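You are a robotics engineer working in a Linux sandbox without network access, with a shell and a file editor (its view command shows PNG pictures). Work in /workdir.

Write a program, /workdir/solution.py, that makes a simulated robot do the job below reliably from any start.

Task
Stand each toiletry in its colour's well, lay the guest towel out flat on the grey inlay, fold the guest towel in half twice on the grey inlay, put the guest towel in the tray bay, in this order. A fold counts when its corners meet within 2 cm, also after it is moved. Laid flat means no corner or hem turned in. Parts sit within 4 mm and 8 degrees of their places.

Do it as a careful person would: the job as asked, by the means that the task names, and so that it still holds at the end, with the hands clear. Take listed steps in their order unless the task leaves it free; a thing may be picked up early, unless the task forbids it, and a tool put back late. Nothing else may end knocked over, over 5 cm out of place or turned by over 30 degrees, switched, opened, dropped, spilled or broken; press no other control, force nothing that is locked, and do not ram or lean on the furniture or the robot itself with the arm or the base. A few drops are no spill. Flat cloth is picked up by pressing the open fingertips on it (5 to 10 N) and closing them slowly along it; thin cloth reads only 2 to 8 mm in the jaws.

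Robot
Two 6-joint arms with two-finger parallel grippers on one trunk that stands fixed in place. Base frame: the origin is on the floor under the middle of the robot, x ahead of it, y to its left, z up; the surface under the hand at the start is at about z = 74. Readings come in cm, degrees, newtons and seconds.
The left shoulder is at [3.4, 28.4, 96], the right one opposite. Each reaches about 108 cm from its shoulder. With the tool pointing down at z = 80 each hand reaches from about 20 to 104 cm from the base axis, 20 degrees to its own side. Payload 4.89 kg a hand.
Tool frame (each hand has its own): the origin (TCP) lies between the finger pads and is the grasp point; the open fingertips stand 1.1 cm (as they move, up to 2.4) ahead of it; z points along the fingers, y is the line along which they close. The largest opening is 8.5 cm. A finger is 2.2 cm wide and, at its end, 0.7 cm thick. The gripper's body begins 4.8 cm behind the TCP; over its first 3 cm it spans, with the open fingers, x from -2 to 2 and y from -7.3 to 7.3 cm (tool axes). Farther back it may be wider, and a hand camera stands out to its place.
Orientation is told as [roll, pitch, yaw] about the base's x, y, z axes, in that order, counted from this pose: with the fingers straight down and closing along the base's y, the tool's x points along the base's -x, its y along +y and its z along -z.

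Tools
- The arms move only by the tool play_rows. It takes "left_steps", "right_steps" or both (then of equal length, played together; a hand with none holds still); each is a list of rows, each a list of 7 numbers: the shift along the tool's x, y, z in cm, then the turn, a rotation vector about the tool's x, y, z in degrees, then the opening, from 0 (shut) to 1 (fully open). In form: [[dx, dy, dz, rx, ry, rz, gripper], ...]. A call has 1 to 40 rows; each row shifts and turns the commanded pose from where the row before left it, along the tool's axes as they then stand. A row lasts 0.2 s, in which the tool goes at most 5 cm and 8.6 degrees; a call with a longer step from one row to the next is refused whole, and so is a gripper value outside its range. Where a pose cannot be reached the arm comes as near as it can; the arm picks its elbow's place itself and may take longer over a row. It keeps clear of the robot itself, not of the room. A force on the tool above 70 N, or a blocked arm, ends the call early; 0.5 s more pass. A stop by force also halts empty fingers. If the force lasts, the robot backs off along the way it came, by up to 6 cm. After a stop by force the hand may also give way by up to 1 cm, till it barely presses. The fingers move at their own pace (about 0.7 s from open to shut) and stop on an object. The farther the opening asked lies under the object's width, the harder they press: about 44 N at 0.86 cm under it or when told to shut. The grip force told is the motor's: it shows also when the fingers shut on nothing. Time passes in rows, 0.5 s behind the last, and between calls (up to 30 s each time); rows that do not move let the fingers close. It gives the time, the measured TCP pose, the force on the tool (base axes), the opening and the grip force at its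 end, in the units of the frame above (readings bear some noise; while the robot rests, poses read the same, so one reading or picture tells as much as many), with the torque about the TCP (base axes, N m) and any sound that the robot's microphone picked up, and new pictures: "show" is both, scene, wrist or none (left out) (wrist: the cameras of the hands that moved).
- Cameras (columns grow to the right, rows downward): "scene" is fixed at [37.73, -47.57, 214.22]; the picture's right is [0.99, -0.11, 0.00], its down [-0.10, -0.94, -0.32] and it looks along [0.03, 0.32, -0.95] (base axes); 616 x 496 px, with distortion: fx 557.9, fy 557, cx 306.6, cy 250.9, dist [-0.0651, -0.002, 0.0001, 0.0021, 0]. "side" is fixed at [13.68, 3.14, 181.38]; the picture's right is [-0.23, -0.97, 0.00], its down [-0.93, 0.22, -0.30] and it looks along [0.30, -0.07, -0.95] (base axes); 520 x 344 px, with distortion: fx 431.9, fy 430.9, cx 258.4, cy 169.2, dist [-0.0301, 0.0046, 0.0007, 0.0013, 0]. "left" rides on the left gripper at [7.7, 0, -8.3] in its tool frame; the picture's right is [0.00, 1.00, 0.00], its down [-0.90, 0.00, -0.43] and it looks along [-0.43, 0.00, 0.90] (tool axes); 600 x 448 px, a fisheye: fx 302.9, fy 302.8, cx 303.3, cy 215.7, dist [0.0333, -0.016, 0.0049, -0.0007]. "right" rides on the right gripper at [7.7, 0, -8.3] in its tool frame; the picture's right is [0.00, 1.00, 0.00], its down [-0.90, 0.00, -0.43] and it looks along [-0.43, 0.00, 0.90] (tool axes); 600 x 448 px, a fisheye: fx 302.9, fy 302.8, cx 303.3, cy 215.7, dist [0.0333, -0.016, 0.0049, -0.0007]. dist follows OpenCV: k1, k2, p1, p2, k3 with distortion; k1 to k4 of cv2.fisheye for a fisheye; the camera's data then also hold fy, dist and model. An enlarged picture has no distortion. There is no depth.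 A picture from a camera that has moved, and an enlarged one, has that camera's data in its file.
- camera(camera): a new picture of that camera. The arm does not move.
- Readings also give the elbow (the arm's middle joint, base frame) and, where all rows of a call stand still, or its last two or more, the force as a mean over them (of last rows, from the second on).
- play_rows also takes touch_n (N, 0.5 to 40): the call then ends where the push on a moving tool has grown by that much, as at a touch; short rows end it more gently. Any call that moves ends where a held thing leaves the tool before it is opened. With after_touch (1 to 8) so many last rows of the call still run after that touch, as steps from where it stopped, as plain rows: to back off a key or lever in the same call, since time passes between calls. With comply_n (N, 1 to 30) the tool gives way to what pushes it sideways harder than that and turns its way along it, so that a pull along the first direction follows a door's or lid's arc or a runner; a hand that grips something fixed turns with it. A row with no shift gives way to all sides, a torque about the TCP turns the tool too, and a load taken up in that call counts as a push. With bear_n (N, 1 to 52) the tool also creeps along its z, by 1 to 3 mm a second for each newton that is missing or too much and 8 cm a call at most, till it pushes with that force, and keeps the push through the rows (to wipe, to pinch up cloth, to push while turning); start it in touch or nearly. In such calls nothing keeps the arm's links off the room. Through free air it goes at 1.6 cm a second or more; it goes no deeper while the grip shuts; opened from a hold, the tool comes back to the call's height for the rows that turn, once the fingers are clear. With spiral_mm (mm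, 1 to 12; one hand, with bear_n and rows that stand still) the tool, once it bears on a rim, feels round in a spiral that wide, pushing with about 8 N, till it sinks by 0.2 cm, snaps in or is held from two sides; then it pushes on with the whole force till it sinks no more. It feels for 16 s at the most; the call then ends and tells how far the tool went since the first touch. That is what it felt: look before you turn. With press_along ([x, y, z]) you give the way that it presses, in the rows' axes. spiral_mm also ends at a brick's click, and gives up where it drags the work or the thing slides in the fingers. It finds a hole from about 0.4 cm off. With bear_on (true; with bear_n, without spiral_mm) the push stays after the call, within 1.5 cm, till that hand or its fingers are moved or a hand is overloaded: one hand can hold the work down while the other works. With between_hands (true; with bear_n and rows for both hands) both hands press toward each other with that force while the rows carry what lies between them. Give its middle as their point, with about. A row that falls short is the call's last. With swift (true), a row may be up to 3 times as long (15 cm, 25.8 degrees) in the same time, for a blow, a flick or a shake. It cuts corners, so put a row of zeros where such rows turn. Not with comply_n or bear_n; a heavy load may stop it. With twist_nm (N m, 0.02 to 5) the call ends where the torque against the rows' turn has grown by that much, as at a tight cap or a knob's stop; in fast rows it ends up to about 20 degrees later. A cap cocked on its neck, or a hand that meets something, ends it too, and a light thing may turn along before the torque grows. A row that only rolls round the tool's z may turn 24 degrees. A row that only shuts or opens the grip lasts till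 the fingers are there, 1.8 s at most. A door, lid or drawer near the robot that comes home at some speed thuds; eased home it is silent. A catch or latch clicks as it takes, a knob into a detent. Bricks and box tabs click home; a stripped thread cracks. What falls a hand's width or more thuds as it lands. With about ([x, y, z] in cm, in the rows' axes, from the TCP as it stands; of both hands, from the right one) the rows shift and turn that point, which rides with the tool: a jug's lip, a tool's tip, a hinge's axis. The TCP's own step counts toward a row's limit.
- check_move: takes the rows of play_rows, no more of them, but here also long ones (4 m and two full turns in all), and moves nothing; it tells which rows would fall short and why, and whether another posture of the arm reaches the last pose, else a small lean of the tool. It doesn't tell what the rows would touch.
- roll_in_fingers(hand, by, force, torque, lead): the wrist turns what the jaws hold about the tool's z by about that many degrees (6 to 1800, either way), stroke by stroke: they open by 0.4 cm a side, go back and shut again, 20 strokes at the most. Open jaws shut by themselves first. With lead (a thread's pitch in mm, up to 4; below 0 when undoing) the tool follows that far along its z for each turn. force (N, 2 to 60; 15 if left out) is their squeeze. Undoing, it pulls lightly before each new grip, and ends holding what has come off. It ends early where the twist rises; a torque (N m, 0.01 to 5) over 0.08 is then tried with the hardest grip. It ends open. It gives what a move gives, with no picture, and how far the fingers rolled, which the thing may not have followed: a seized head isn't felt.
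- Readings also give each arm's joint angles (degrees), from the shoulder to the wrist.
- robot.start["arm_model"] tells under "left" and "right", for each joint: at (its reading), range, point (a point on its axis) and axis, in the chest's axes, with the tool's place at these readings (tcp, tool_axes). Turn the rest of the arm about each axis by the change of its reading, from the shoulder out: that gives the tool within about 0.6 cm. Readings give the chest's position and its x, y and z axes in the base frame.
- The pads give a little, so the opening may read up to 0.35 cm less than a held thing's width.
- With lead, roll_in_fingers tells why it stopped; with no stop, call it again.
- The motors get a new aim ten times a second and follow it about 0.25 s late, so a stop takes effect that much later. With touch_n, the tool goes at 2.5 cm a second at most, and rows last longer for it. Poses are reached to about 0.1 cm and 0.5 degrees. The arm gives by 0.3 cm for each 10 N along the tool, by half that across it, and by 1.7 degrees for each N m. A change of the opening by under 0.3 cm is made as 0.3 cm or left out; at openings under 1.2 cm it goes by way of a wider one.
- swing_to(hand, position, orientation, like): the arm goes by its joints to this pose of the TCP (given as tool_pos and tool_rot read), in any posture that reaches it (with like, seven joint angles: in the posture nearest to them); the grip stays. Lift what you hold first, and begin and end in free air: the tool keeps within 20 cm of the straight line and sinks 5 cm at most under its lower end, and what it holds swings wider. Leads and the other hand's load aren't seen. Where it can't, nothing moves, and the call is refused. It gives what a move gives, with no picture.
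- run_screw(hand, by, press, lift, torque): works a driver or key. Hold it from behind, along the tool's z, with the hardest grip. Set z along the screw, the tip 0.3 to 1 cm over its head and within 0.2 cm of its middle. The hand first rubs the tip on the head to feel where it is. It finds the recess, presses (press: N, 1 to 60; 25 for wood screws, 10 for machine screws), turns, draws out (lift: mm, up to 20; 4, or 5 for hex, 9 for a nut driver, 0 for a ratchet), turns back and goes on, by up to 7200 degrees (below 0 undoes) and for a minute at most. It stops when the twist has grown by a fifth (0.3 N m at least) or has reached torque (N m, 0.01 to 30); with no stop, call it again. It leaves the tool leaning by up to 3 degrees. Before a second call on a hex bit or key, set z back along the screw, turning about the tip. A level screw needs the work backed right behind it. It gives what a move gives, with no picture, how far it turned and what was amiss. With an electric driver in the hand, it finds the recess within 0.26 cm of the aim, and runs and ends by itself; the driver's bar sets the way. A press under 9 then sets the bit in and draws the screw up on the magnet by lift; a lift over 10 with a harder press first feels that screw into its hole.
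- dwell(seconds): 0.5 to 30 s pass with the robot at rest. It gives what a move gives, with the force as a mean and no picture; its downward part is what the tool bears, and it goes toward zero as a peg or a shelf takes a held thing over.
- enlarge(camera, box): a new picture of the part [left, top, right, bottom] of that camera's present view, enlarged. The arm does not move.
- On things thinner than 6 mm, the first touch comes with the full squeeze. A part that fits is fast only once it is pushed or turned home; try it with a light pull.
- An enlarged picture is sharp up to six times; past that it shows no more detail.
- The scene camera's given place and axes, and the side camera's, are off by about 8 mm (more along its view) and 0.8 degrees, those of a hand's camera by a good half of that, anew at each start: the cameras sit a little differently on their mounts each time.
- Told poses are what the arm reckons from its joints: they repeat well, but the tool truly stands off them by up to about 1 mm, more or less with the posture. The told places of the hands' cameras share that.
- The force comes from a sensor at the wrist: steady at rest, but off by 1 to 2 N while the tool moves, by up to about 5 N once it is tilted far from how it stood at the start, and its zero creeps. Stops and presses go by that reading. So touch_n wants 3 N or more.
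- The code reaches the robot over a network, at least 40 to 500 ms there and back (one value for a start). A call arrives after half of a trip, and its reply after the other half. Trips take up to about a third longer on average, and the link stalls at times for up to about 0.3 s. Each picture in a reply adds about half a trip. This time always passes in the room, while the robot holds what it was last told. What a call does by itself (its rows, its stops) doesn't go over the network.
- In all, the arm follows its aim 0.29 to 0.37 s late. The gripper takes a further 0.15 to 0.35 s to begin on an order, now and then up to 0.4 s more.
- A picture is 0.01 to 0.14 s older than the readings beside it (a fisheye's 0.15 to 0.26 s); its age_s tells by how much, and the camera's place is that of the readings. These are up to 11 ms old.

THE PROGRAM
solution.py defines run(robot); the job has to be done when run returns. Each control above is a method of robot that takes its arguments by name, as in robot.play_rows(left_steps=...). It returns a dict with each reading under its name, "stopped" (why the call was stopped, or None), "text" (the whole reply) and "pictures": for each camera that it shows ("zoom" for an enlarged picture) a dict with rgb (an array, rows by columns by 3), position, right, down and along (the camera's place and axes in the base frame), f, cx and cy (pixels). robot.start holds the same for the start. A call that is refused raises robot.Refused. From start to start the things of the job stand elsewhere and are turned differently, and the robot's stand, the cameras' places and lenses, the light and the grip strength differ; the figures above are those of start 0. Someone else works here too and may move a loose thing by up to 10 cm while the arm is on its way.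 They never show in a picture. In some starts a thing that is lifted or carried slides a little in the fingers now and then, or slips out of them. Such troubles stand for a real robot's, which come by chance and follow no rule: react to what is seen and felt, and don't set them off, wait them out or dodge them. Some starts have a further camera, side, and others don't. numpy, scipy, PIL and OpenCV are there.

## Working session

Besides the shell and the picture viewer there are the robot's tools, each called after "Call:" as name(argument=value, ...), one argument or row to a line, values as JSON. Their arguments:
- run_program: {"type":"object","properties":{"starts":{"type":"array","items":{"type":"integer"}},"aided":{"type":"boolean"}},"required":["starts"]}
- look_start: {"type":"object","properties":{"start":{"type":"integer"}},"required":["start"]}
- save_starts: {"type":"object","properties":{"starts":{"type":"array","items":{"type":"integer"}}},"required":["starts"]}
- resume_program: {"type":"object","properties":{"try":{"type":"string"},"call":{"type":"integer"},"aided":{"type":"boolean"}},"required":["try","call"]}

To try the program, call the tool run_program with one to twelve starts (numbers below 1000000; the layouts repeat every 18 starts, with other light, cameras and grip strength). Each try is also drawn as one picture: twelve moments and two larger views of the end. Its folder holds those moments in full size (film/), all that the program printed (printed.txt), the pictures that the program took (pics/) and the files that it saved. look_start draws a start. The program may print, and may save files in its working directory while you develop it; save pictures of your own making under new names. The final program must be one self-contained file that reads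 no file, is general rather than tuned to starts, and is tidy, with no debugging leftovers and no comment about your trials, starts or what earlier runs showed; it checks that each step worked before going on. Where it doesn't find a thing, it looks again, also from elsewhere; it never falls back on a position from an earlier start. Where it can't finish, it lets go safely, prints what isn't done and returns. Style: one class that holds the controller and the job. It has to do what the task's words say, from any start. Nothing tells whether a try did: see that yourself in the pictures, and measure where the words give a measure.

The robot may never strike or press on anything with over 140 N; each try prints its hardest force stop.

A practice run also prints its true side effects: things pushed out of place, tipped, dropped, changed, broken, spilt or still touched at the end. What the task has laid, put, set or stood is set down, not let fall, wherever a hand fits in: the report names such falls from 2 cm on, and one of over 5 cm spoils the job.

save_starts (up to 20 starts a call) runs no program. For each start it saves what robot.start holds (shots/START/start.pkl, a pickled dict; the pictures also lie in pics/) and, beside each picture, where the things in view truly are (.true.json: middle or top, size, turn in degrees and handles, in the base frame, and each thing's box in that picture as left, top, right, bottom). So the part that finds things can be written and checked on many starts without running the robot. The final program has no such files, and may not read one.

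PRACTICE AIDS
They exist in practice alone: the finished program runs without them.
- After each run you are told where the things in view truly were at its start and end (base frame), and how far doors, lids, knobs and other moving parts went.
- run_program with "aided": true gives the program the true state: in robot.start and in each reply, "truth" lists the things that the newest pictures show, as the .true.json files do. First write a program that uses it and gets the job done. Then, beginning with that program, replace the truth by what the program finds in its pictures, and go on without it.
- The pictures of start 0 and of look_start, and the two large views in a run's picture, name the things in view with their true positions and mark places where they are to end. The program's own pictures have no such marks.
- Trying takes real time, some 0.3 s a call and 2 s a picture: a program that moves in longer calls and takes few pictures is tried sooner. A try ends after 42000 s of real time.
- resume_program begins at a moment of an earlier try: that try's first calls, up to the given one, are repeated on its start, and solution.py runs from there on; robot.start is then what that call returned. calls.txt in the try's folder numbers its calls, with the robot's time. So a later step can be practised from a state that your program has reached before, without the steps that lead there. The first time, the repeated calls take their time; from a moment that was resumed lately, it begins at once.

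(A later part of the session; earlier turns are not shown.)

```bash
cd /workdir && sed -n 1000,1330p solution.py
```

```text
        """Looks how far the held bottle has slid along its axis. Its distance does not show well."""
        view, bottle, held = self.look(hand), self.carried(hand), self.held[hand]
        seen = self.trace_bottle(view, bottle, self.pose(hand)[1].T[::2])
        ways = np.c_[-bottle.axis, unit(self.middle(bottle) - view.place)]
        slide = np.linalg.lstsq(ways, seen.foot - bottle.foot, rcond=None)[0][0]
        if slide > 0.2:
            self.held[hand] = held._replace(foot=held.foot - slide * held.axis)

    def aim(self, hand, goal, axes, above):
        """The pose near these axes that brings the held bottle this far above a goal."""
        held = self.held[hand]
        error = np.cross(axes @ held.axis, goal.axis)
        axes = turn(error, np.degrees(np.arctan2(span(error, 0), axes @ held.axis @ goal.axis))) @ axes
        return {hand: (goal.foot + above * UP - axes @ held.foot, axes)}

    def put(self, plan):
        """Carries the held bottle to its goal and sets it down by touch."""
        hand, goal, axes = plan.hand, plan.goal, plan.put[1]
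        if span(goal.foot, self.well(goal.name)) < 1:
            self.sink_into_well(hand, goal, axes)
        else:
            self.travel(self.aim(hand, goal, axes, 2.5))
            touched = self.move(self.aim(hand, goal, axes, -1.5), speed=1.3, smooth=1, touch_n=4)
            require(touched, f"the {goal.name} toiletry did not touch down")
        self.let_go(hand)

    def sink_into_well(self, hand, goal, axes):
        depth = TRAY_TOP - TRAY_FLOOR
        self.travel(self.aim(hand, goal, axes, depth + 2.5))
        self.allow_for_slide(hand)
        self.move(self.aim(hand, goal, axes, depth + 0.6), speed=2.5, smooth=1, touch_n=5)
        self.move(self.aim(hand, goal, axes, depth + 0.4), self.aim(hand, goal, axes, -1.2),
                  speed=0.8, smooth=1, touch_n=4)
        for search in ({}, {"spiral_mm": 3}, {"spiral_mm": 8}):
            if self.carried(hand).foot[2] > TRAY_FLOOR + 0.7:
                self.play({hand: [[0] * 6 + [self.opening[hand]]] * 10}, bear_n=7,
                          press_along=list(-self.pose(hand)[1][2]), **search)
        require(self.carried(hand).foot[2] < TRAY_FLOOR + 0.9,
                f"the {goal.name} toiletry does not enter its well")

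    def let_go(self, hand):
        bottle = self.carried(hand)
        self.grip([hand], self.girth(self.held[hand], RELEASE_SLACK), rows=3)
        self.held[hand] = None
        place, axes = self.hover(bottle, *self.pose(hand), 3.0)
        self.move({hand: (place, axes)}, {hand: (raised(place, 13), axes)}, speed=8, smooth=3)
        self.bottles[bottle.name] = bottle

    def lay_aside(self, hand):
        """Sets a held bottle down on a free place of the inlay."""
        if self.reading[hand + "_finger_force"] < 5:
            self.held[hand] = None
            return
        bottle, axes = self.carried(hand), self.pose(hand)[1]
        spot = [*self.relay_spots(bottle), np.zeros(3)][0]
        drop = bottle.foot[2] - self.bottle_rings(bottle)[..., 2].min()
        goal = Bottle(bottle.name, spot + drop * UP, bottle.axis)
        self.travel(self.aim(hand, goal, axes, 3))
        self.move(self.aim(hand, goal, axes, -2), speed=1.2, smooth=1, touch_n=4)
        self.let_go(hand)

    def attempt(self, step, *arguments, **options):
        """Runs a step. Tells whether it went through, and says why if not."""
        try:
            step(*arguments, **options)
        except (RuntimeError, ValueError, LookupError, cv2.error, self.robot.Refused) as trouble:
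            print(f"{step.__name__}: {trouble}")
            return False
        return True

    def free_hands(self):
        for hand in HANDS * 3:
            if self.held[hand]:
                self.attempt(self.lay_aside, hand)
            elif self.opening[hand] == 0:
                self.attempt(self.put_towel_down)

    def advance_a_toiletry(self):
        """Surveys the table and brings one toiletry, move by move, into its well."""
        self.survey()
        if len(self.seated) == len(TOILETRIES):
            return
        waiting = [name for name in reversed(TOILETRIES) if name in self.bottles.keys() - self.seated]
        waiting.sort(key=lambda name: self.setbacks[name] // 2)
        name = next((name for name in waiting if self.plan_for(self.bottles[name])), None)
        require(name, "no toiletry can be reached")
        self.setbacks[name] += 1
        bottle = self.bottles[name]
        for _ in range(3):
            plan = self.close_in(bottle)
            self.take(plan)
            self.put(plan)
            bottle = plan.goal
            if span(bottle.foot, self.well(name)) < 1:
                self.seated.add(name)
                break

    def stand_toiletries(self):
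        """Goes on till a survey shows each toiletry in its well."""
        for _ in range(30):
            all_put = len(self.seated) == len(TOILETRIES)
            done = self.attempt(self.advance_a_toiletry)
            self.free_hands()
            if all_put and done and len(self.seated) == len(TOILETRIES):
                return

    # ---------------------------------------------------------------- seeing the towel

    def see_towel(self, views, height=0.5):
        """Maps the towel: its pink, joined across the white stripes."""
        rgb, seen = self.top_view(views, height)
        wells = self.tray_part(WELL_Y - 3, [TRAY_HALF[0], 5.4])
        pink = grown(grown((self.likeness(rgb, TOWEL_COLOUR) > 0.5) & ~wells, -0.25), 0.25)
        self.towel = ndimage.binary_fill_holes(largest_part(grown(grown(pink, 1.5), -1.5)))
        self.stripes = self.towel & ~pink & seen & (rgb.min(axis=-1) > 0.7)
        self.shades = rgb[..., 1] * self.towel
        self.bare = grown(seen, -1.5) & ~self.towel

    def outline(self):
        """The towel's outline, anticlockwise, with a point for each cell's length."""
        require(area_of(self.towel) > 30, "the towel is not in sight")
        cells = cv2.findContours(np.uint8(self.towel), cv2.RETR_EXTERNAL, cv2.CHAIN_APPROX_NONE)[0][0]
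        points = ndimage.gaussian_filter1d(from_cells(cells[:, 0, ::-1]), 1, axis=0, mode="wrap")
        along = np.cumsum(span(points, np.roll(points, 1, axis=0)))
        return np.transpose([np.interp(np.arange(0, along[-1], CELL), along, values, period=along[-1])
                             for values in points.T])

    def towel_corners(self):
        """The outline's corners. A true corner that lies flat has a flaw below 1."""
        outline, corners = self.outline(), []
        back, ahead = (np.roll(outline, cells, axis=0) - outline for cells in (20, -20))
        angles = (bearing(back.T) - bearing(ahead.T)) % 360
        for index in np.flatnonzero((angles == ndimage.minimum_filter1d(angles, 41, mode="wrap"))
                                    & (angles < 135)):
            peak = outline[index]
            hems = [outline.take(index + way * np.arange(8, 36), axis=0, mode="wrap") for way in (1, -1)]
            right, left = (unit(hem[14:].mean(axis=0) - hem[:14].mean(axis=0)) for hem in hems)
            angle = (bearing(left) - bearing(right)) % 360
            reach = np.linalg.lstsq(np.c_[right, -left], np.mean(hems[1] - hems[0], axis=0), rcond=None)[0]
            tip = hems[0].mean(axis=0) + reach[0] * right
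            flaw = max(span(tip, peak) / 0.9, abs(angle - 90) / 18)
            if span(tip, peak) >= 2.2 or abs(angle - 90) >= 18:
                tip = peak
            inward = unit(back[index] + ahead[index])
            corners.append(Corner(tip, inward, (right, left), flaw, self.stripe_lean(peak, inward)))
        require(corners, "the towel shows no corner")
        return corners

    def stripe_lean(self, tip, inward):
        """Near 1 if a stripe runs along the hem on the right of a corner, near -1 if on its left."""
        points = self.map_points[self.stripes & (span(self.map_points, tip) < 6)]
        if len(points) * CELL ** 2 < 2:
            return 0.0
        return np.corrcoef(points @ inward, points @ [inward[1], -inward[0]])[0, 1]

    def inspect_towel(self, lie):
        """Maps the towel from above its middle and each of the places where its corners should be."""
        far, right = lie.size[0] - 20, min(19 - lie.size[1], -4)
        views = []
        for places in (((-9, 33 - lie.size[1] / 2), (far, right)), ((far, 23), (far - 4, -13)),
                       ((-14, 23), (-14, right))):
            views += self.look_from(**{hand: (*place, 24, -90 * SIDE[hand], 18)
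                                       for hand, place in zip(HANDS, places)})
        self.see_towel(views, 0.5 * lie.layers)

    def outermost(self):
        """The outline's four outermost points, anticlockwise from the near right one."""
        outline, ways = self.outline(), rectangle([0, 0], 1)
        return outline[np.argmax(outline @ ways.T, axis=0)] + 0.16 * ways

    def squared(self, lie, area, slack=0.0):
        """The four corners, if the towel lies in an area as the rectangle it should be, else None."""
        quad, play = self.outermost(), lie.play + slack
        shape = map_polygon(quad)
        ragged = self.towel & ~grown(shape, play) | grown(shape, -play) & self.bare
        misfit = np.abs(span(quad, np.roll(quad, -1, axis=0)) - np.tile(lie.size, 2)).max()
        turned_in = lie is FLAT and sum(corner.flaw < play for corner in self.towel_corners()) < 4
        inside = map_value(grown(area, play - FLAT.play), quad).all()
        return quad if inside and misfit < play and not (ragged.any() or turned_in) else None

    def stripe_end(self, corner, toward):
        """At a corner of a short hem: how far the top layer's stripe ends short of the layers
        under it, and how far it runs inside the corner."""
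        along = unit(toward - corner)
        inward = np.array([along[1], -along[0]])
        inward *= np.sign((self.map_points[self.towel].mean(axis=0) - corner) @ inward)
        points = corner + np.mgrid[-2:5:0.1, 0:6:0.1].transpose(1, 2, 0) @ [along, inward]
        shades = sample(self.shades, to_cells(points)[..., ::-1])
        pink, white = np.percentile(shades[-15:], [50, 92])
        require(white > 1.08 * pink, "a corner of the towel does not show its stripe")
        stripe = np.clip(1.6 * (shades - pink) / (white - pink) - 0.3, 0, 1)
        columns = np.arange(stripe.shape[1])
        stripe *= np.abs(columns - ndimage.uniform_filter1d(stripe[-20:-10].mean(axis=0), 12).argmax()) < 11
        change = np.abs(stripe[3:-15] - stripe[:-18]).sum(axis=1)
        end = np.flatnonzero((change == ndimage.maximum_filter1d(change, 7)) & (change > 3)).max(initial=0)
        edge = np.argmax(map_value(self.towel, points)[:, :35].any(axis=1))
        return 0.1 * np.array([end + 1.5 - edge,
                               np.average(columns, weights=stripe[end + 4:end + 10].sum(axis=0) + 1e-6)])

    def stripe_margins(self, hem):
        return np.array([self.stripe_end(*hem)[1], self.stripe_end(*hem[::-1])[1]])

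    # ---------------------------------------------------------------- handling cloth

    def fingertips(self, hand):
        place, axes = self.pose(hand)
        return place + tip_ahead(0) * axes[:, 2]

    def spacing(self):
        return span(*map(self.fingertips, HANDS))

    def fingertips_at(self, hand, point, axes):
        """The pose with the shut fingers' tips at a point, turned as far as the arm's reach needs."""
        arm = self.arm(hand, point, axes)
        axes = axes @ turn(UP, arm.roll - np.clip(arm.roll, -168, 168))
        for angle in range(0, 45, 2):
            leaning = turn(turn(UP, arm.heading)[:, 1], -angle) @ axes
            place = point - tip_ahead(0) * leaning[:, 2]
            if self.arm(hand, place, leaning).stretch < 80:
                break
        return place, leaning

    def pinch(self, grasps, opening=HEM_OPENING, layers=1):
        """Presses the fingertips on the cloth and shuts them, the inner finger keeping its place."""
        self.opening.update(dict.fromkeys(grasps, opening))
        widths = np.linspace(opening, 0.5 * max(layers - 2, 0), 11)
        goals, rows = {}, {}
        for hand, (spot, axes, inward, self.slant[hand]) in grasps.items():
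            closing = axes[:, 1] * np.sign(axes[:2, 1] @ inward) / 2
            height = max(LAYER * layers - opening * closing[2], (opening + 1.4) * closing[2]) + 1.0
            between = raised(spot - opening * closing[:2], map_value(self.ground(), spot) + height)
            goals[hand] = self.fingertips_at(hand, between, axes)
            stride = (widths[0] - widths[1]) * closing * [1, 1, -1] @ goals[hand][1]
            rows[hand] = ([[0] * 6 + [opening]] * 8
                          + [[*stride, 0, 0, 0, width] for width in widths[1:]] + [[0] * 7] * 4)
        self.travel(goals)
        self.opening.update(dict.fromkeys(grasps, 0))
        self.play(rows, bear_n=PINCH_FORCE)
        self.check_hold(grasps, layers)

    def holds_cloth(self, hand, layers=1):
        return self.opening[hand] == 0 and self.width(hand) > np.interp(layers, [1, 2, 4], [0.14, 0.46, 0.72])

    def check_hold(self, hands=HANDS, layers=1):
        for hand in hands:
            require(self.holds_cloth(hand, layers), f"the {hand} hand has no good hold of the towel")

    def can_pinch(self, grasp):
        """Whether both fingers find level ground, within reach and clear of the wells and walls."""
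        soles = placed([*grasp.spot, bearing(grasp.inward)],
                       rectangle([-HEM_OPENING / 2, 0], [HEM_OPENING / 2 + 1.4, 1.4]))
        x, y = soles.T
        return (FRONT_EDGE - 2 < x.min() and x.max() < 32 and self.tray[1] < y.min() and y.max() < 33
                and np.ptp(self.ground()[map_polygon(soles)]) < 0.3)

    @staticmethod
    def cloth_grasp(spot, inward, along, lean):
        """A grasp that shuts inward, the outer finger lower. The cloth is to be pulled along."""
        across = np.cross(raised(inward, 0), UP)
        yaw = bearing(across if across[:2] @ along > 0 else -across)
        return Grasp(spot, turn(across, lean) @ attitude(yaw), inward, wrap(yaw - bearing(along)))

    def corner_grasp(self, corner, toward=None):
        """Takes a flat corner across its long hem, any other across its tip. None if there is no room."""
        if toward is None:
            toward = corner.tip + corner.hems[int(corner.short_hem_right > 0)]
        along, inward = sorted(corner.hems, key=lambda hem: hem @ (corner.tip - toward))
        lean = self.chance.uniform(7, 12)
        grasps = [self.cloth_grasp(corner.tip + inset * along + HEM_DEPTH * inward, inward, along, lean)
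                  for inset in (1.5, 2.2, 3.0) if corner.flaw < CLEAN]
        grasps.append(self.cloth_grasp(corner.tip + TIP_DEPTH * corner.inward, corner.inward, along, lean))
        return next(filter(self.can_pinch, grasps), None)

    def release(self, hands, opening=4.0, onward=(0, 0)):
        """Lets go of cloth, stroking it onward as the fingers rise."""
        self.grip(hands, opening, rows=3)
        way = [{hand: self.fingertips_at(hand, self.fingertips(hand) + raised(by, lift), self.pose(hand)[1])
                for hand in hands} for by, lift in ((0.4 * np.array(onward), 1.5), (onward, 7))]
        if not self.attempt(self.move, *way, speed=7):
            self.shift(hands, [-2, 0, 6], speed=7)

    def abreast(self, x, z, spacing):
        """Poses of both hands, side by side over what board and tray leave free of the inlay."""
        left = self.map_points[self.board][:, 1].min(initial=INLAY_HALF[1])
        right = self.map_points[self.tray_part(0, TRAY_HALF + FINGER_ROOM)][:, 1].max(initial=-INLAY_HALF[1])
        middle = min(max((left + right) / 2, right + TOWEL_LONG / 2 + 1.2), 2)
        return {hand: self.fingertips_at(hand, np.array([x, middle + side * spacing / 2, z]),
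                                         attitude(self.slant[hand] - 90 * side))
                for hand, side in SIDE.items()}

    def tension(self):
        self.rest()
        way = unit(self.pose("left")[0] - self.pose("right")[0])
        return (self.force("right") - self.force("left")) @ way / 2

    def stretch(self, z):
        """Holds the towel up and parts the hands till it is taut. Returns their spacing."""
        spacing = np.clip(self.spacing() - 3, 20, 38)
        self.move(self.abreast(-8, z, spacing), smooth=5)
        slack, pull = self.tension(), 0
        while spacing < TOWEL_LONG and pull < 2:
            spacing += 1.5 if pull < 0.6 else 0.6
            self.move(self.abreast(-8, z, spacing), speed=5, smooth=1)
            pull = self.tension() - slack
        self.check_hold()
        return spacing - np.interp(pull, [3, 8], [0, 0.7])

    def drag_over_edge(self, z, spacing, end):
        """Hangs the towel in front of the table and draws it up over the edge, which trails it flat."""
        way = [(FRONT_EDGE - 5, z), (FRONT_EDGE - 5, z - 18), (0, 6), (end, 1.0)]
        poses = [self.abreast(*point, spacing) for point in way]
        self.move(*poses[:2], smooth=5)
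        self.move(*poses[2:], speed=15, smooth=3)
        self.check_hold()

    def trail_out(self, hand, way=HIGH_TRAIL):
        """Hangs the towel from one hand and trails it sideways over the inlay."""
        side, slant = SIDE[hand], turn(UP, -self.slant[hand])
        poses = [{hand: ([-6, y * side, z], attitude(yaw * side, pitch) @ slant)}
                 for (y, z), yaw, pitch in zip(way, (-60, -75, -90), (-25, -10, 0))]
        lifted = self.fingertips_at(hand, self.fingertips(hand) + 9 * UP, self.pose(hand)[1])
        self.move({hand: lifted}, poses[0], speed=20, smooth=6)
        self.move(*poses[1:], speed=15, smooth=6)
        self.check_hold([hand])

    def hand_over(self, hand):
        """Leaves the towel to the other hand."""
        self.grip([hand], 4.0)
        self.shift([hand], 5 * UP)
        self.stand_aside(hand)
```

```bash
cd /workdir && sed -n 1330,1611p solution.py; cat dev/mk.sh; cat dev/t_047.py; ls runs | tail -5
```

```text
    def put_towel_down(self):
        """Ends a step that went wrong with the towel on the inlay and both hands free."""
        aloft = [hand for hand in HANDS if self.holds_cloth(hand) and self.fingertips(hand)[2] > 4]
        for hand in aloft[:1]:
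            self.hand_over(OTHER[hand])
            self.trail_out(hand)
            self.move({hand: ([6, 11 * SIDE[hand], 5], self.pose(hand)[1])}, speed=12)
        for hand in HANDS:
            if self.opening[hand] == 0:
                self.release([hand])

    # ---------------------------------------------------------------- spreading the towel

    def first_corner(self, corners):
        """The corner most likely to be a true and free one, else any place to take the towel by."""
        middle = self.map_points[self.towel].mean(axis=0)
        corners = sorted(corners, key=lambda c: c.flaw - span(c.tip, middle + [1.5, 0])
                         - 3 * abs(c.short_hem_right) - self.variety * self.chance.random())
        for spot in sorted(self.map_points[grown(self.towel, -2)][::40], key=np.linalg.norm):
            corners.append(Corner(spot, CIRCLE[0], CIRCLE[[-3, 3]], np.inf, 0))
        corner = next(filter(self.corner_grasp, corners), None)
        require(corner, "the towel is out of reach")
        return corner

    def take_corner(self, hand, station, near, reach, toward=None):
        """Looks from a station for the corner nearest to a place, and pinches it up."""
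        for _ in range(3):
            self.see_towel(self.look_from(**{hand: station}))
            corner = min(self.towel_corners(), key=lambda corner: span(corner.tip, near))
            grasp = self.corner_grasp(corner, toward)
            require(grasp and span(corner.tip, near) < reach, "the towel shows no corner to take")
            if self.attempt(self.pinch, {hand: grasp}):
                return corner
            self.release([hand])
        raise RuntimeError("the towel's corner cannot be pinched up")

    def take_end(self, hand):
        """Trails the towel from one hand, lower if it hangs short, and takes its end with the other."""
        side, other = SIDE[hand], OTHER[hand]
        station = (-6, -side, 20, 90 * side, 5)
        self.trail_out(hand)
        self.see_towel(self.look_from(**{other: station}))
        if (side * self.map_points[self.towel][:, 1] > 13).all():
            self.stand_aside(other)
            self.trail_out(hand, LOW_TRAIL)
        return self.take_corner(other, station, (-6, -40 * side), 56)

    def unfold(self, corners):
        """From any heap to a hold on both corners of a long hem, by way of the diagonal."""
        corner = self.first_corner(corners)
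        self.variety += 2
        hand = "left" if corner.tip[1] > -20 else "right"
        self.stand_aside(OTHER[hand])
        self.pinch({hand: self.corner_grasp(corner)})
        for _ in range(4):
            end = self.take_end(hand)
            spacing = self.stretch(30)
            if spacing > TOWEL_LONG - 1:
                break
            self.hand_over(hand)
            hand, corner = OTHER[hand], end
        else:
            raise RuntimeError("the towel's opposite corners were not found")

        self.drag_over_edge(30, spacing, 12)
        hand = "left" if corner.short_hem_right + end.short_hem_right / 2 > -0.1 else "right"
        side = SIDE[hand]
        self.release([hand])
        self.take_corner(hand, (-3, 10 * side, 20, 0, 10), (-13, 11 * side), 9,
                         toward=self.fingertips(OTHER[hand])[:2])

    def long_hem(self, corners):
        """Grasps for both hands at the two corners of a long hem, the nearer hem first, or None."""
        flat = [corner for corner in corners if corner.flaw < 2 * CLEAN]
        pairs = [(left, right) for left, right in product(flat, flat)
                 if left.tip[1] - right.tip[1] > 30 and 39 < span(left.tip, right.tip) < TOWEL_LONG + 1.5
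                 and left.short_hem_right * right.short_hem_right < -0.3]
        for left, right in sorted(pairs, key=lambda pair: pair[0].tip[0] + pair[1].tip[0]):
            grasps = {"left": self.corner_grasp(left, right.tip), "right": self.corner_grasp(right, left.tip)}
            if all(grasps.values()):
                return grasps
        return None

    def lay_out(self, corners):
        """Lays the towel on the inlay by a long hem's corners. Where much is hidden, it starts afresh."""
        grasps = self.long_hem(corners)
        if grasps and self.relays < 4 and area_of(self.towel) > 0.54 * np.prod(FLAT.size):
            self.pinch(grasps)
            self.relays += 1
        else:
            self.relays = 0
            self.unfold(corners)
        self.drag_over_edge(35, self.stretch(35), 10)
        self.release(HANDS, 2.8, (4, 0))

    def spread_towel(self):
        """Lays the towel out till it is seen flat on the inlay. Returns its corners."""
        self.relays = self.variety = 0
        area = self.inlay & ~self.tray_part(0, TRAY_HALF + FINGER_ROOM)
        for lays in range(12):
            self.inspect_towel(FLAT)
            quad = self.squared(FLAT, area, np.clip(0.15 * (lays - 2), 0, 0.6))
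            if quad is not None:
                return quad
            if not self.attempt(self.lay_out, self.towel_corners()):
                self.free_hands()
        raise RuntimeError("the towel does not come to lie flat")

    # ---------------------------------------------------------------- folding and stowing

    @staticmethod
    def edge(start, end):
        """The frame of an edge: its start and its heading."""
        return np.array([*start, bearing(end - start)])

    @staticmethod
    def edge_grasps(edge, inset, length, depth, lean):
        """Both hands' grasps at an edge, the left one near its start. Depth and lean count leftward."""
        tilt = turn(UP, edge[2]) @ turn([1, 0, 0], lean)
        return {hand: Grasp(placed(edge, [along, depth]), tilt @ FINGERS_DOWN, depth * tilt[:2, 1], 0)
                for hand, along in zip(HANDS, (inset, inset + length))}

    def measure_towel(self, lie, slack=0.0):
        self.inspect_towel(lie)
        quad = self.squared(lie, self.inlay, slack)
        require(quad is not None, "the towel does not lie square on the inlay")
        return quad

    def take_edge(self, fold, quad):
        """Pinches up the edge that is to be folded over. Returns where the corners lay last."""
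        for lean in fold.leans:
            start, end = quad[fold.edge]
            room = map_value(distance_from(self.tray_part(0, TRAY_HALF + [2, 0])), quad[fold.edge]).min()
            opening = np.clip(abs(fold.depth) + room - 1.6, abs(fold.depth), fold.opening)
            grasps = self.edge_grasps(self.edge(start, end), fold.inset, span(start, end) - 2 * fold.inset,
                                      fold.depth, lean)
            if self.attempt(self.pinch, grasps, opening, fold.lie.layers):
                return quad
            self.release(HANDS, opening)
            quad = self.measure_towel(fold.lie, 0.6)
        raise RuntimeError("the towel's edge cannot be pinched up")

    def fold_over(self, fold, quad, shift):
        """Lays the held edge on the opposite one, shifted along it. The hem falls open beyond the
        fingers, less far where they hold little of it."""
        source, target = self.edge(*quad[fold.edge]), self.edge(*quad[fold.onto])
        target[:2] = placed(target, [shift, 0])
        onward = unit(target[:2] - source[:2])
        way, low = span(source[:2], target[:2]) - 2 * abs(fold.depth), LAYER + fold.lie.layers
        farther = {hand: (np.interp(self.width(hand), [0.3, 0.42], [0.6, 0]) - overhang) * onward
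                   for hand, overhang in zip(HANDS, fold.overhangs)}
        waypoints = []
        for share, height in ((0.1, 0.1 * way + 0.8), (0.45, 0.42 * way + 1), (0.6, 0.42 * way + 1),
                              (0.97, low + 2.5), (1, low)):
            grasps = self.edge_grasps(source + share * (target - source), fold.inset, self.spacing(),
                                      (1 - share) * fold.depth,
                                      (1 - share) * fold.leans[0] + share * fold.end_lean)
            waypoints.append({
                hand: self.fingertips_at(hand, raised(grasp.spot + share * farther[hand], height), grasp.axes)
                for hand, grasp in grasps.items()})
        self.move(*waypoints, speed=12, smooth=3)
        self.check_hold()
        self.release(HANDS, 2.5, 4 * onward)

    def fold_once(self, flat, limit):
        """Folds the right half over the left, set off by what the second fold will take up."""
        right, left = (self.stripe_margins(flat[hem]).mean() for hem in (FIRST_FOLD.edge, FIRST_FOLD.onto))
        flat = self.take_edge(FIRST_FOLD, flat)
        self.fold_over(FIRST_FOLD, flat, -1.05)
        half = self.measure_towel(HALVED)
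        overshoots = right - self.stripe_margins(flat[FIRST_FOLD.onto])
        require(np.abs(overshoots).max() < limit - 0.65 and abs(half - flat)[NEAR_LEFT, 0] < limit,
                "the corners do not meet after the first fold")
        return Half(half, flat[NEAR_LEFT], left, overshoots)

    def fold_again(self, half, limit):
        """Folds the far half over the near one. Returns the outline's corners, and how far the
        two inner layers reach beyond the top layer's short hem."""
        quad = self.take_edge(SECOND_FOLD, half.quad)
        near, far = self.stripe_margins(quad[FIRST_FOLD.onto]) + half.overshoots / 2
        self.fold_over(SECOND_FOLD, quad, near - far + 0.2)
        quad = self.measure_towel(QUARTERED)
        lag, margin = self.stripe_end(*quad[FIRST_FOLD.onto])
        top = quad[NEAR_LEFT] + [lag - 0.2, half.margin - margin]
        lowest = half.lowest_corner + [0.45, -0.1]
        inner = np.array([lowest[1], top[1]]) + half.overshoots
        corners = np.array([lowest, top, *([quad[NEAR_LEFT, 0], y] for y in inner)])
        gap = span(corners[:, None], corners).max()
        require(gap < limit, "the corners do not meet after the second fold")
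        return quad, inner - top[1]

    def crease_grasp(self, frame, lean):
        ahead, left = turn(UP, frame[2])[:2, :2].T
        return self.cloth_grasp(frame[:2], -ahead, left, lean)

    def take_crease(self, quad):
        """Pinches up the middle of the folded towel's crease. Returns that place and its heading."""
        for more_lean in (0, 4, -4):
            frame = self.edge(quad[[FAR_LEFT, FAR_RIGHT]].mean(axis=0), quad[FAR_RIGHT]) + [0, 0, 90]
            frame[:2] = placed(frame, [-CREASE_DEPTH, 0])
            self.stand_aside("left")
            grasp = self.crease_grasp(frame, CREASE_LEAN + more_lean)
            if self.attempt(self.pinch, {"right": grasp}, CREASE_OPENING, QUARTERED.layers):
                return frame
            self.release(["right"], CREASE_OPENING)
            quad = self.measure_towel(QUARTERED, 0.6)
        raise RuntimeError("the towel's crease cannot be pinched up")

    def look_at_tray(self):
        """Finds the tray anew from above its wells, and returns the views that this took."""
        views = []
        for lost in (self.tray is None, True):
            if lost:
                views += self.look_from(right=(0, -INLAY_HALF[1] - 17, 27, 90, 18))
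                require(self.find_tray(views[-1]), "the tray is not in sight")
            x, y = placed(self.tray, [0, WELL_Y + 1])
            views += self.look_from(right=(x, max(y, RIGHT_WALL + 12.5), 20, 90 + self.tray[2], 24))
            if self.find_tray(views[-1]):
                return views
        raise RuntimeError("the tray's wells are not in sight")

    def stow(self, quad):
        """Tows the folded towel by its crease, round a bend and over the tray's rim into the bay."""
        def stage(place, heading, height, lean):
            grasp = self.crease_grasp(np.array([*place, heading]), lean)
            return {"right": self.fingertips_at("right", raised(place, height), grasp.axes)}

        self.look_at_tray()
        start = self.take_crease(quad)
        bend = [stage(placed(start, 11 * (way[::-1] - [0, 1])), start[2] - bearing(way), 4,
                      max(CREASE_LEAN - bearing(way), TOW_LEAN)) for way in CIRCLE[1:8]]
        crossing = [stage(placed(self.tray, [0, BAY_Y + y]), self.tray[2] - 90, height, lean)
                    for y, height, lean in ((18, 6, TOW_LEAN), (11, 6, TOW_LEAN), (5, 4.5, TOW_LEAN),
                                            (-2, 3.2, TOW_LEAN), (-4.6, 2.6, 5))]
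        self.move(*bend, crossing[0], speed=10, smooth=3)
        self.check_hold(["right"], layers=3)
        self.move(*crossing[1:], speed=7, smooth=3)
        self.release(["right"])

    def gap_in_bay(self, overhangs):
        """How far the stowed towel's corners lie apart: towing draws the top layer back."""
        x, y = placed(self.tray, [0, BAY_Y])
        views = [self.look_from(right=(x + ahead, y + left, 24, 90, 18))[0]
                 for ahead, left in ((-8, -3), (9, -3), (10, 12))]
        self.see_towel(views, TRAY_FLOOR + 2)
        quad = self.squared(STOWED, self.tray_part(BAY_Y, BAY_HALF - 0.6))
        require(quad is not None, "the towel does not lie square in the bay")
        lag = self.stripe_end(quad[FAR_LEFT], quad[FAR_RIGHT])[0]
        return np.hypot(lag, np.abs(overhangs - 0.4).max())

    # ---------------------------------------------------------------- the job

    def see_to_towel(self, limit):
        """One go at the towel, which ends early where corners lie farther apart than the limit."""
        self.corner_gap = np.inf
        half = self.fold_once(self.spread_towel(), limit)
        quad, overhangs = self.fold_again(half, limit + 0.1)
        self.stow(quad)
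        self.corner_gap = self.gap_in_bay(overhangs)
        require(self.corner_gap < limit, "the corners have parted on the way to the bay")

    def work(self):
        """Does the job. Returns what is left undone."""
        if not any(self.attempt(self.calibrate, height) for height in (30, 36, 25)):
            return ["everything, as the inlay was not found"]
        self.stand_toiletries()
        if self.tray is not None and self.bottles.keys() <= self.seated:
            for allowance in (-0.3, -0.3, -0.25, -0.2, -0.15, -0.1, 0, 0.2, 2):
                if self.reading["t"] > PATIENCE or self.attempt(self.see_to_towel, CORNER_LIMIT + allowance):
                    break
                self.free_hands()
            self.stand_toiletries()
        for hand in HANDS:
            self.attempt(self.stand_aside, hand, always=True)
        undone = [f"the {name} toiletry in its well" for name in TOILETRIES if name not in self.seated]
        return undone + ["the towel, folded twice, in the bay"] * bool(self.corner_gap > CORNER_LIMIT)


def run(robot):
    undone = Housekeeper(robot).work()
    print("Not done: " + "; ".join(undone) if undone else "The job is done.")
#!/bin/bash
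# mk.sh X [RUN ...]: RUN = run prefixes whose calibrations are embedded for resume_program (resume at a move call)
cd /workdir; cat dev/p[0-9]_*.py dev/w_dev.py dev/w_$1.py > solution.py; shift
python3 - "$@" <<'PY' >> solution.py
import sys,pickle,glob,base64,re,zlib
S=[]
for a in sys.argv[1:]:
  for r in glob.glob('/workdir/runs/%s*'%a):
    d=pickle.load(open(sorted(glob.glob(r+'/v*.pkl'))[-1],'rb'))
    d={k:d[k] for k in ('origin','mount','grey','state','arm','board') if k in d}; d['run']=r.split('/')[-1]
    d['moves']=[(int(c),int(t),h,[float(x) for x in p.split(',')]) for c,t,h,p in re.findall(r'#(\d+) t(\d+) \S+ ([LR]) ([-\d.,]+)/',open(r+'/log.txt').read())]
    S.append(d)
print('STATE =',base64.b64encode(zlib.compress(pickle.dumps(S))) if S else None)
PY
python3 -c "import solution"; date
import numpy as np
C={118:[[65.4,-31.8,74.9],[64.0,-31.6,75.5],[64.5,-32.2,76.1],[65.3,-31.6,76.7]],
119:[[66.4,-36.4,75.9],[66.2,-37.6,76.6],[66.0,-36.8,74.9],[65.5,-36.7,75.5]],
120:[[70.2,-36.0,75.5],[70.6,-36.7,74.9],[70.1,-36.2,76.6],[69.4,-35.8,76.0]],
121:[[65.7,-36.8,76.8],[65.9,-35.3,75.6],[66.3,-36.4,75.5],[65.8,-36.5,75.0]],
122:[[65.5,-31.0,76.0],[65.8,-32.3,77.9],[66.0,-31.6,75.0],[65.6,-31.1,75.4]],
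123:[[70.6,-35.3,75.4],[69.9,-35.4,74.9],[69.9,-36.2,76.8],[70.2,-34.4,75.8]],
124:[[66.2,-31.7,74.9],[65.6,-31.4,75.4],[66.0,-31.2,76.0],[66.0,-32.5,77.6]],
125:[[65.1,-31.8,76.7],[64.8,-30.0,75.6],[65.5,-30.8,75.4],[64.8,-30.9,74.9]],
126:[[64.0,-30.4,76.7],[64.4,-29.3,76.3],[64.3,-29.7,75.4],[63.9,-30.6,74.9]],
127:[[65.7,-31.5,74.9],[65.2,-31.4,75.5],[65.8,-31.3,76.0],[65.6,-32.3,76.8]],
128:[[66.2,-32.2,76.1],[66.0,-32.5,78.0],[66.3,-31.3,74.9],[65.7,-31.1,75.7]],
129:[[70.6,-26.3,74.9],[70.8,-25.6,75.9],[70.1,-25.0,76.0],[70.5,-26.4,77.6]]}
B={118:([55.0,-41.6],[67.2,-50.2,62.3,-50.2,57.4,-50.2,52.5,-50.1,47.6,-50.1,42.7,-50.0]),
119:([55,-46.5],[67.2,-55.1,62.4,-55.1,57.5,-55.2,52.6,-55.2,47.7,-55.1,42.8,-55.2]),
120:([60,-46.5],[72.3,-55,67.4,-55,62.5,-55,57.6,-55.1,52.7,-55,47.7,-55]),
121:([55,-46.5],[67.3,-55,62.3,-55,57.4,-55,52.6,-55,47.7,-55.1,42.8,-55]),
122:([55,-41.5],[67.3,-49.9,62.2,-49.9,57.5,-50.1,52.5,-50,47.7,-49.9,42.7,-49.9]),
123:([60,-46.5],[72.2,-55,67.3,-54.9,62.4,-55,57.6,-54.9,52.5,-55,47.7,-54.9]),
124:([55,-41.5],[67.3,-50.1,62.4,-50.1,57.6,-50.1,52.5,-50.1,47.7,-50.1,42.7,-50.1]),
125:([55,-41.6],[67.2,-50,62.4,-50,57.5,-50.1,52.6,-50,47.6,-50.1,42.8,-50.2]),
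126:([55,-41.5],[67.3,-49.9,62.3,-49.9,57.5,-50,52.5,-49.9,47.6,-50,42.7,-50.1]),
127:([55,-41.5],[67.3,-49.8,62.4,-49.9,57.4,-50,52.5,-50,47.7,-49.9,42.8,-50]),
128:([55,-41.5],[67.3,-50,62.4,-49.9,57.5,-50,52.6,-49.9,47.6,-50,42.8,-49.9]),
129:([60.2,-36.7],[72.4,-45.2,67.5,-45.3,62.6,-45.3,57.8,-45.3,52.8,-45.3,47.9,-45.3])}
for s,c in C.items():
    c=np.array(c); d=c[:,None]-c; t,b=B[s]; W=np.c_[t[0]+4.9*(2.5-np.arange(6)),np.full(6,t[1]-8.5)]
    adj=np.linalg.norm(c-np.roll(c,1,0),axis=1)
    print(s,'corner gap: level %.2f, 3D %.2f'%(np.linalg.norm(d[...,:2],axis=-1).max(),np.linalg.norm(d,axis=-1).max()),'adjacent 3D',adj.round(1),'bottles off %.1f mm'%(10*np.linalg.norm(np.reshape(b,(6,2))-W,axis=1).max()))
049_start137
049_start138
049_start139
049_start140
049_start141
```

```bash
cd /workdir && df -h . /tmp | cat; du -sh runs; free -g; nproc; ps aux --sort=-%cpu | head -5; cp dev/old/c9/p*.py dev/; cat dev/p[0-9]_*.py | diff - solution.py | head
```

```text
Filesystem      Size  Used Avail Use% Mounted on
/dev/vda        252G   15G   67G  18% /
/dev/vda        252G   15G   67G  18% /
13G	runs
               total        used        free      shared  buff/cache   available
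Mem:               3           0           3           0           0           3
Swap:              0           0           0
2
USER       PID %CPU %MEM    VSZ   RSS TTY      STAT START   TIME COMMAND
root      7099  1.1  0.0      0     0 ?        I    17:27   0:54 [kdamond.0]
root         1  0.5  0.3  66316 13780 ?        S<Ll Jan03   6:57 /process_api --firecracker-init --addr 0.0.0.0:2024 --max-ws-buffer-size 32768 --block-local-connections --log-vsock-port 5002 --control-vsock-port 5001 --listen-vsock-port 2024 --tcp-readiness-only --auth-required
root      7644  0.1  0.0      0     0 ?        I    18:05   0:02 [kworker/1:2-virtio_vsock]
```

Call:
run_program(
  starts=[142,143,144,145,146,147,148,149,150,151,152,153],
)

```text
start 142: the program ran to its end; ended at 838 s after 380 calls; force stops 0; side effects: none; picture: runs/050_start142/film.png
truly, at the start (base frame, cm): bath oil flask middle [57.5, 35.6, 78.7], turned -165.0 degrees; mouthwash flask middle [52.6, 28.6, 78.4], turned 116.0 degrees; hand cream flask middle [41.0, 26.2, 78.3], turned 13.0 degrees; bath salts jar middle [66.3, 36.1, 77.7], turned -14.0 degrees; sun lotion flask middle [50.6, 34.5, 78.5], turned -21.0 degrees; lip balm pot middle [42.7, 40.2, 75.5], turned 3.0 degrees; guest towel middle [62.9, 2.2, 76.4], its own corners [[58.9, 2.3, 74.3], [71.0, -5.9, 74.3], [74.4, 7.1, 74.3], [47.3, 3.6, 74.3]], 26% lying open; grey inlay top [56.0, -1.0, 74.0], turned -90.0 degrees; tray bay top [55.0, -38.1, 74.6], turned -90.0 degrees; work board middle [55.1, 30.5, 74.4], turned -89.0 degrees; bath tray middle [55.0, -41.5, 75.1], turned -90.0 degrees
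truly, at the end (base frame, cm): bath oil flask middle [67.2, -49.9, 78.4], turned 45.0 degrees; mouthwash flask middle [62.3, -49.9, 78.1], turned 10.0 degrees; hand cream flask middle [57.5, -49.9, 78.0], turned -77.0 degrees; bath salts jar middle [52.5, -49.9, 77.4], turned -149.0 degrees; sun lotion flask middle [47.6, -49.9, 78.2], turned -126.0 degrees; lip balm pot middle [42.8, -49.9, 77.0], turned -49.0 degrees; guest towel middle [55.0, -38.0, 75.8], its own corners [[65.8, -31.2, 74.9], [65.6, -31.2, 75.5], [65.8, -30.8, 76.1], [65.6, -32.4, 77.5]], 25% lying open; grey inlay top [56.0, -1.0, 74.0], turned -90.0 degrees; tray bay top [55.0, -38.0, 74.6], turned -90.0 degrees; work board middle [55.1, 30.5, 74.4], turned -89.0 degrees; bath tray middle [55.0, -41.5, 75.1], turned -90.0 degrees; letter box lock of flat 7 middle [56.2, -66.0, 99.0], turned to 0.0 degrees (shut 0.0, open 90.0); letter box door of flat 8 middle [39.2, -64.6, 100.7], turned to 0.0 degrees (shut 0.0, open 88.0); letter box door of flat 7 middle [66.2, -64.6, 100.7], turned to 0.0 degrees (shut 0.0, open 88.0); letter flap of flat 7 middle [66.2, -64.6, 104.0], turned to -0.0 degrees (shut 0.0, open 80.0); letter box door of flat 6 middle [39.2, -64.6, 113.2], turned to 0.0 degrees (shut 0.0, open 88.0)
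truly, parts that move: letter box lock of flat 7 turns from 0 (shut) to 90 (open) degrees: 0 at the start, 0 to 0 on the way, 0 at the end; letter box door of flat 7 turns from 0 (shut) to 88 (open) degrees: 0 at the start, 0 to 0 on the way, 0 at the end; letter box door of flat 8 turns from 0 (shut) to 88 (open) degrees: 0 at the start, 0 to 0 on the way, 0 at the end; letter box door of flat 6 turns from 0 (shut) to 88 (open) degrees: 0 at the start, 0 to 0 on the way, 0 at the end; letter flap of flat 7 turns from 0 (shut) to 80 (open) degrees: -0 at the start, -0 to -0 on the way, -0 at the end
The job is done.

start 143: the program ran to its end; ended at 1297 s after 629 calls; force stops 0; side effects: none; picture: runs/050_start143/film.png
truly, at the start (base frame, cm): bath oil flask middle [40.8, 29.7, 78.7], turned 164.0 degrees; mouthwash flask middle [58.1, 20.9, 75.6], turned 3.0 degrees; hand cream flask middle [68.7, 24.2, 77.4], turned -141.0 degrees; bath salts jar middle [58.3, 41.3, 75.8], turned -177.0 degrees; sun lotion flask middle [52.1, 27.4, 78.5], turned 25.0 degrees; lip balm pot middle [46.1, 20.9, 75.5], turned 0.0 degrees; guest towel middle [56.3, -2.6, 76.2], its own corners [[52.2, -1.5, 74.3], [62.2, -12.7, 74.3], [69.2, -0.1, 74.3], [41.4, 2.0, 74.3]], 27% lying open; grey inlay top [56.0, -1.0, 74.0], turned -90.0 degrees; tray bay top [55.0, -38.1, 74.6], turned -90.0 degrees; work board middle [54.2, 30.7, 74.4], turned -87.0 degrees; bath tray middle [55.0, -41.5, 75.1], turned -90.0 degrees; letter box door of flat 6 middle [39.2, -64.6, 113.2], turned to 0.0 degrees (shut 0.0, open 88.0); letter flap of flat 8 middle [39.2, -64.6, 104.0], turned to -0.0 degrees (shut 0.0, open 80.0); letter box door of flat 5 middle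 [66.2, -64.6, 113.2], turned to 0.0 degrees (shut 0.0, open 88.0); letter box lock of flat 7 middle [56.2, -66.0, 99.0], turned to 0.0 degrees (shut 0.0, open 90.0); letter flap of flat 7 middle [66.2, -64.6, 104.0], turned to -0.0 degrees (shut 0.0, open 80.0)
truly, at the end (base frame, cm): bath oil flask middle [67.2, -50.0, 78.4], turned 44.0 degrees; mouthwash flask middle [62.4, -49.9, 78.1], turned 56.0 degrees; hand cream flask middle [57.5, -50.0, 78.0], turned 129.0 degrees; bath salts jar middle [52.6, -50.0, 77.4], turned -64.0 degrees; sun lotion flask middle [47.7, -50.0, 78.2], turned -50.0 degrees; lip balm pot middle [42.7, -50.1, 77.0], turned -116.0 degrees; guest towel middle [55.0, -37.8, 75.8], its own corners [[64.7, -30.5, 76.7], [65.0, -29.5, 76.2], [65.3, -30.1, 75.6], [65.3, -30.8, 75.0]], 26% lying open; grey inlay top [56.0, -1.0, 74.0], turned -90.0 degrees; tray bay top [55.0, -38.1, 74.6], turned -90.0 degrees; work board middle [54.2, 30.7, 74.4], turned -87.0 degrees; bath tray middle [55.0, -41.5, 75.1], turned -90.0 degrees; letter box lock of flat 7 middle [56.2, -66.0, 99.0], turned to 0.0 degrees (shut 0.0, open 90.0); letter box door of flat 8 middle [39.2, -64.6, 100.7], turned to 0.0 degrees (shut 0.0, open 88.0); letter flap of flat 8 middle [39.2, -64.6, 104.0], turned to -0.0 degrees (shut 0.0, open 80.0); letter box door of flat 7 middle [66.2, -64.6, 100.7], turned to 0.0 degrees (shut 0.0, open 88.0); letter flap of flat 7 middle [66.2, -64.6, 104.0], turned to -0.0 degrees (shut 0.0, open 80.0)
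truly, parts that move: letter box door of flat 6 turns from 0 (shut) to 88 (open) degrees: 0 at the start, 0 to 0 on the way, 0 at the end; letter flap of flat 8 turns from 0 (shut) to 80 (open) degrees: -0 at the start, -0 to -0 on the way, -0 at the end; letter box door of flat 5 turns from 0 (shut) to 88 (open) degrees: 0 at the start, 0 to 0 on the way, 0 at the end; letter box lock of flat 7 turns from 0 (shut) to 90 (open) degrees: 0 at the start, 0 to 0 on the way, 0 at the end; letter flap of flat 7 turns from 0 (shut) to 80 (open) degrees: -0 at the start, -0 to -0 on the way, -0 at the end; letter box door of flat 7 turns from 0 (shut) to 88 (open) degrees: 0 at the start, 0 to 0 on the way, 0 at the end; letter box door of flat 8 turns from 0 (shut) to 88 (open) degrees: 0 at the start, 0 to 0 on the way, 0 at the end; letter flap of flat 6 turns from 0 (shut) to 80 (open) degrees: -0 at the start, -0 to -0 on the way, -0 at the end
advance_a_toiletry: the purple toiletry cannot be reached
see_to_towel: the corners do not meet after the second fold
lay_out: the towel's opposite corners were not found
The job is done.

start 144: the program ran to its end; ended at 831 s after 388 calls; force stops 0; side effects: none; picture: runs/050_start144/film.png
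truly, at the start (base frame, cm): bath oil flask middle [52.5, 32.1, 78.7], turned 101.0 degrees; mouthwash flask middle [40.3, 25.9, 78.4], turned -7.0 degrees; hand cream flask middle [57.9, 37.6, 75.3], turned 169.0 degrees; bath salts jar middle [60.8, 25.8, 77.7], turned -121.0 degrees; sun lotion flask middle [71.9, 33.4, 75.2], turned -48.0 degrees; lip balm pot middle [47.9, 25.9, 77.3], turned -119.0 degrees; guest towel middle [65.1, -3.7, 76.3], its own corners [[61.4, -2.0, 74.3], [70.0, -14.5, 74.3], [75.3, -4.3, 74.3], [50.8, 3.0, 74.3]], 27% lying open; grey inlay top [56.0, -1.0, 74.0], turned -90.0 degrees; tray bay top [55.0, -38.1, 74.6], turned -90.0 degrees; work board middle [53.7, 27.9, 74.4], turned -100.0 degrees; bath tray middle [55.0, -41.5, 75.1], turned -90.0 degrees; letter flap of flat 7 middle [66.2, -64.6, 104.0], turned to -0.0 degrees (shut 0.0, open 80.0); letter box door of flat 5 middle [66.2, -64.6, 113.2], turned to 0.0 degrees (shut 0.0, open 88.0); letter box door of flat 7 middle [66.2, -64.6, 100.7], turned to 0.0 degrees (shut 0.0, open 88.0); letter box lock of flat 5 middle [56.2, -66.0, 111.5], turned to 0.0 degrees (shut 0.0, open 90.0); letter flap of flat 5 middle [66.2, -64.6, 116.5], turned to -0.0 degrees (shut 0.0, open 80.0)
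truly, at the end (base frame, cm): bath oil flask middle [67.3, -49.9, 78.4], turned -20.0 degrees; mouthwash flask middle [62.3, -49.9, 78.1], turned -98.0 degrees; hand cream flask middle [57.5, -50.0, 78.0], turned -41.0 degrees; bath salts jar middle [52.4, -49.9, 77.4], turned 147.0 degrees; sun lotion flask middle [47.6, -50.0, 78.2], turned 132.0 degrees; lip balm pot middle [42.8, -50.0, 77.0], turned 135.0 degrees; guest towel middle [55.1, -38.4, 75.9], its own corners [[65.7, -31.6, 74.9], [65.5, -31.0, 75.5], [65.0, -31.5, 76.1], [66.2, -31.7, 76.4]], 25% lying open; grey inlay top [56.0, -1.0, 74.0], turned -90.0 degrees; tray bay top [55.0, -38.0, 74.6], turned -90.0 degrees; work board middle [53.8, 27.9, 74.4], turned -100.0 degrees; bath tray middle [55.0, -41.5, 75.1], turned -90.0 degrees; letter box lock of flat 7 middle [56.2, -66.0, 99.0], turned to 0.0 degrees (shut 0.0, open 90.0); letter box door of flat 8 middle [39.2, -64.6, 100.7], turned to 0.0 degrees (shut 0.0, open 88.0); letter flap of flat 8 middle [39.2, -64.6, 104.0], turned to -0.0 degrees (shut 0.0, open 80.0); letter box door of flat 7 middle [66.2, -64.6, 100.7], turned to 0.0 degrees (shut 0.0, open 88.0); letter flap of flat 7 middle [66.2, -64.6, 104.0], turned to -0.0 degrees (shut 0.0, open 80.0)
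truly, parts that move: letter flap of flat 7 turns from 0 (shut) to 80 (open) degrees: -0 at the start, -0 to -0 on the way, -0 at the end; letter box door of flat 5 turns from 0 (shut) to 88 (open) degrees: 0 at the start, 0 to 0 on the way, 0 at the end; letter box door of flat 7 turns from 0 (shut) to 88 (open) degrees: 0 at the start, 0 to 0 on the way, 0 at the end; letter box lock of flat 5 turns from 0 (shut) to 90 (open) degrees: 0 at the start, 0 to 0 on the way, 0 at the end; letter flap of flat 5 turns from 0 (shut) to 80 (open) degrees: -0 at the start, -0 to -0 on the way, -0 at the end; letter box lock of flat 7 turns from 0 (shut) to 90 (open) degrees: 0 at the start, 0 to 0 on the way, 0 at the end; letter box door of flat 8 turns from 0 (shut) to 88 (open) degrees: 0 at the start, 0 to 0 on the way, 0 at the end; letter flap of flat 8 turns from 0 (shut) to 80 (open) degrees: -0 at the start, -0 to -0 on the way, -0 at the end
The job is done.

start 145: the program ran to its end; ended at 1286 s after 576 calls; force stops 0; side effects: none; picture: runs/050_start145/film.png
truly, at the start (base frame, cm): bath oil flask middle [47.9, 33.9, 78.7], turned -41.0 degrees; mouthwash flask middle [67.3, 19.0, 75.6], turned 177.0 degrees; hand cream flask middle [52.9, 21.6, 75.3], turned 0.0 degrees; bath salts jar middle [59.6, 35.8, 77.7], turned 21.0 degrees; sun lotion flask middle [68.3, 34.6, 78.5], turned -67.0 degrees; lip balm pot middle [40.7, 21.4, 75.5], turned 175.0 degrees; guest towel middle [60.8, 4.8, 76.4], its own corners [[56.9, 4.8, 74.3], [69.0, -3.5, 74.3], [69.6, 9.5, 74.3], [45.2, 7.0, 74.3]], 26% lying open; grey inlay top [56.0, -1.0, 74.0], turned -90.0 degrees; tray bay top [55.0, -38.1, 74.6], turned -90.0 degrees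; work board middle [54.2, 30.5, 74.4], turned -90.0 degrees; bath tray middle [55.0, -41.5, 75.1], turned -90.0 degrees; letter flap of flat 7 middle [66.2, -64.6, 104.0], turned to -0.0 degrees (shut 0.0, open 80.0); letter box door of flat 7 middle [66.2, -64.6, 100.7], turned to 0.0 degrees (shut 0.0, open 88.0)
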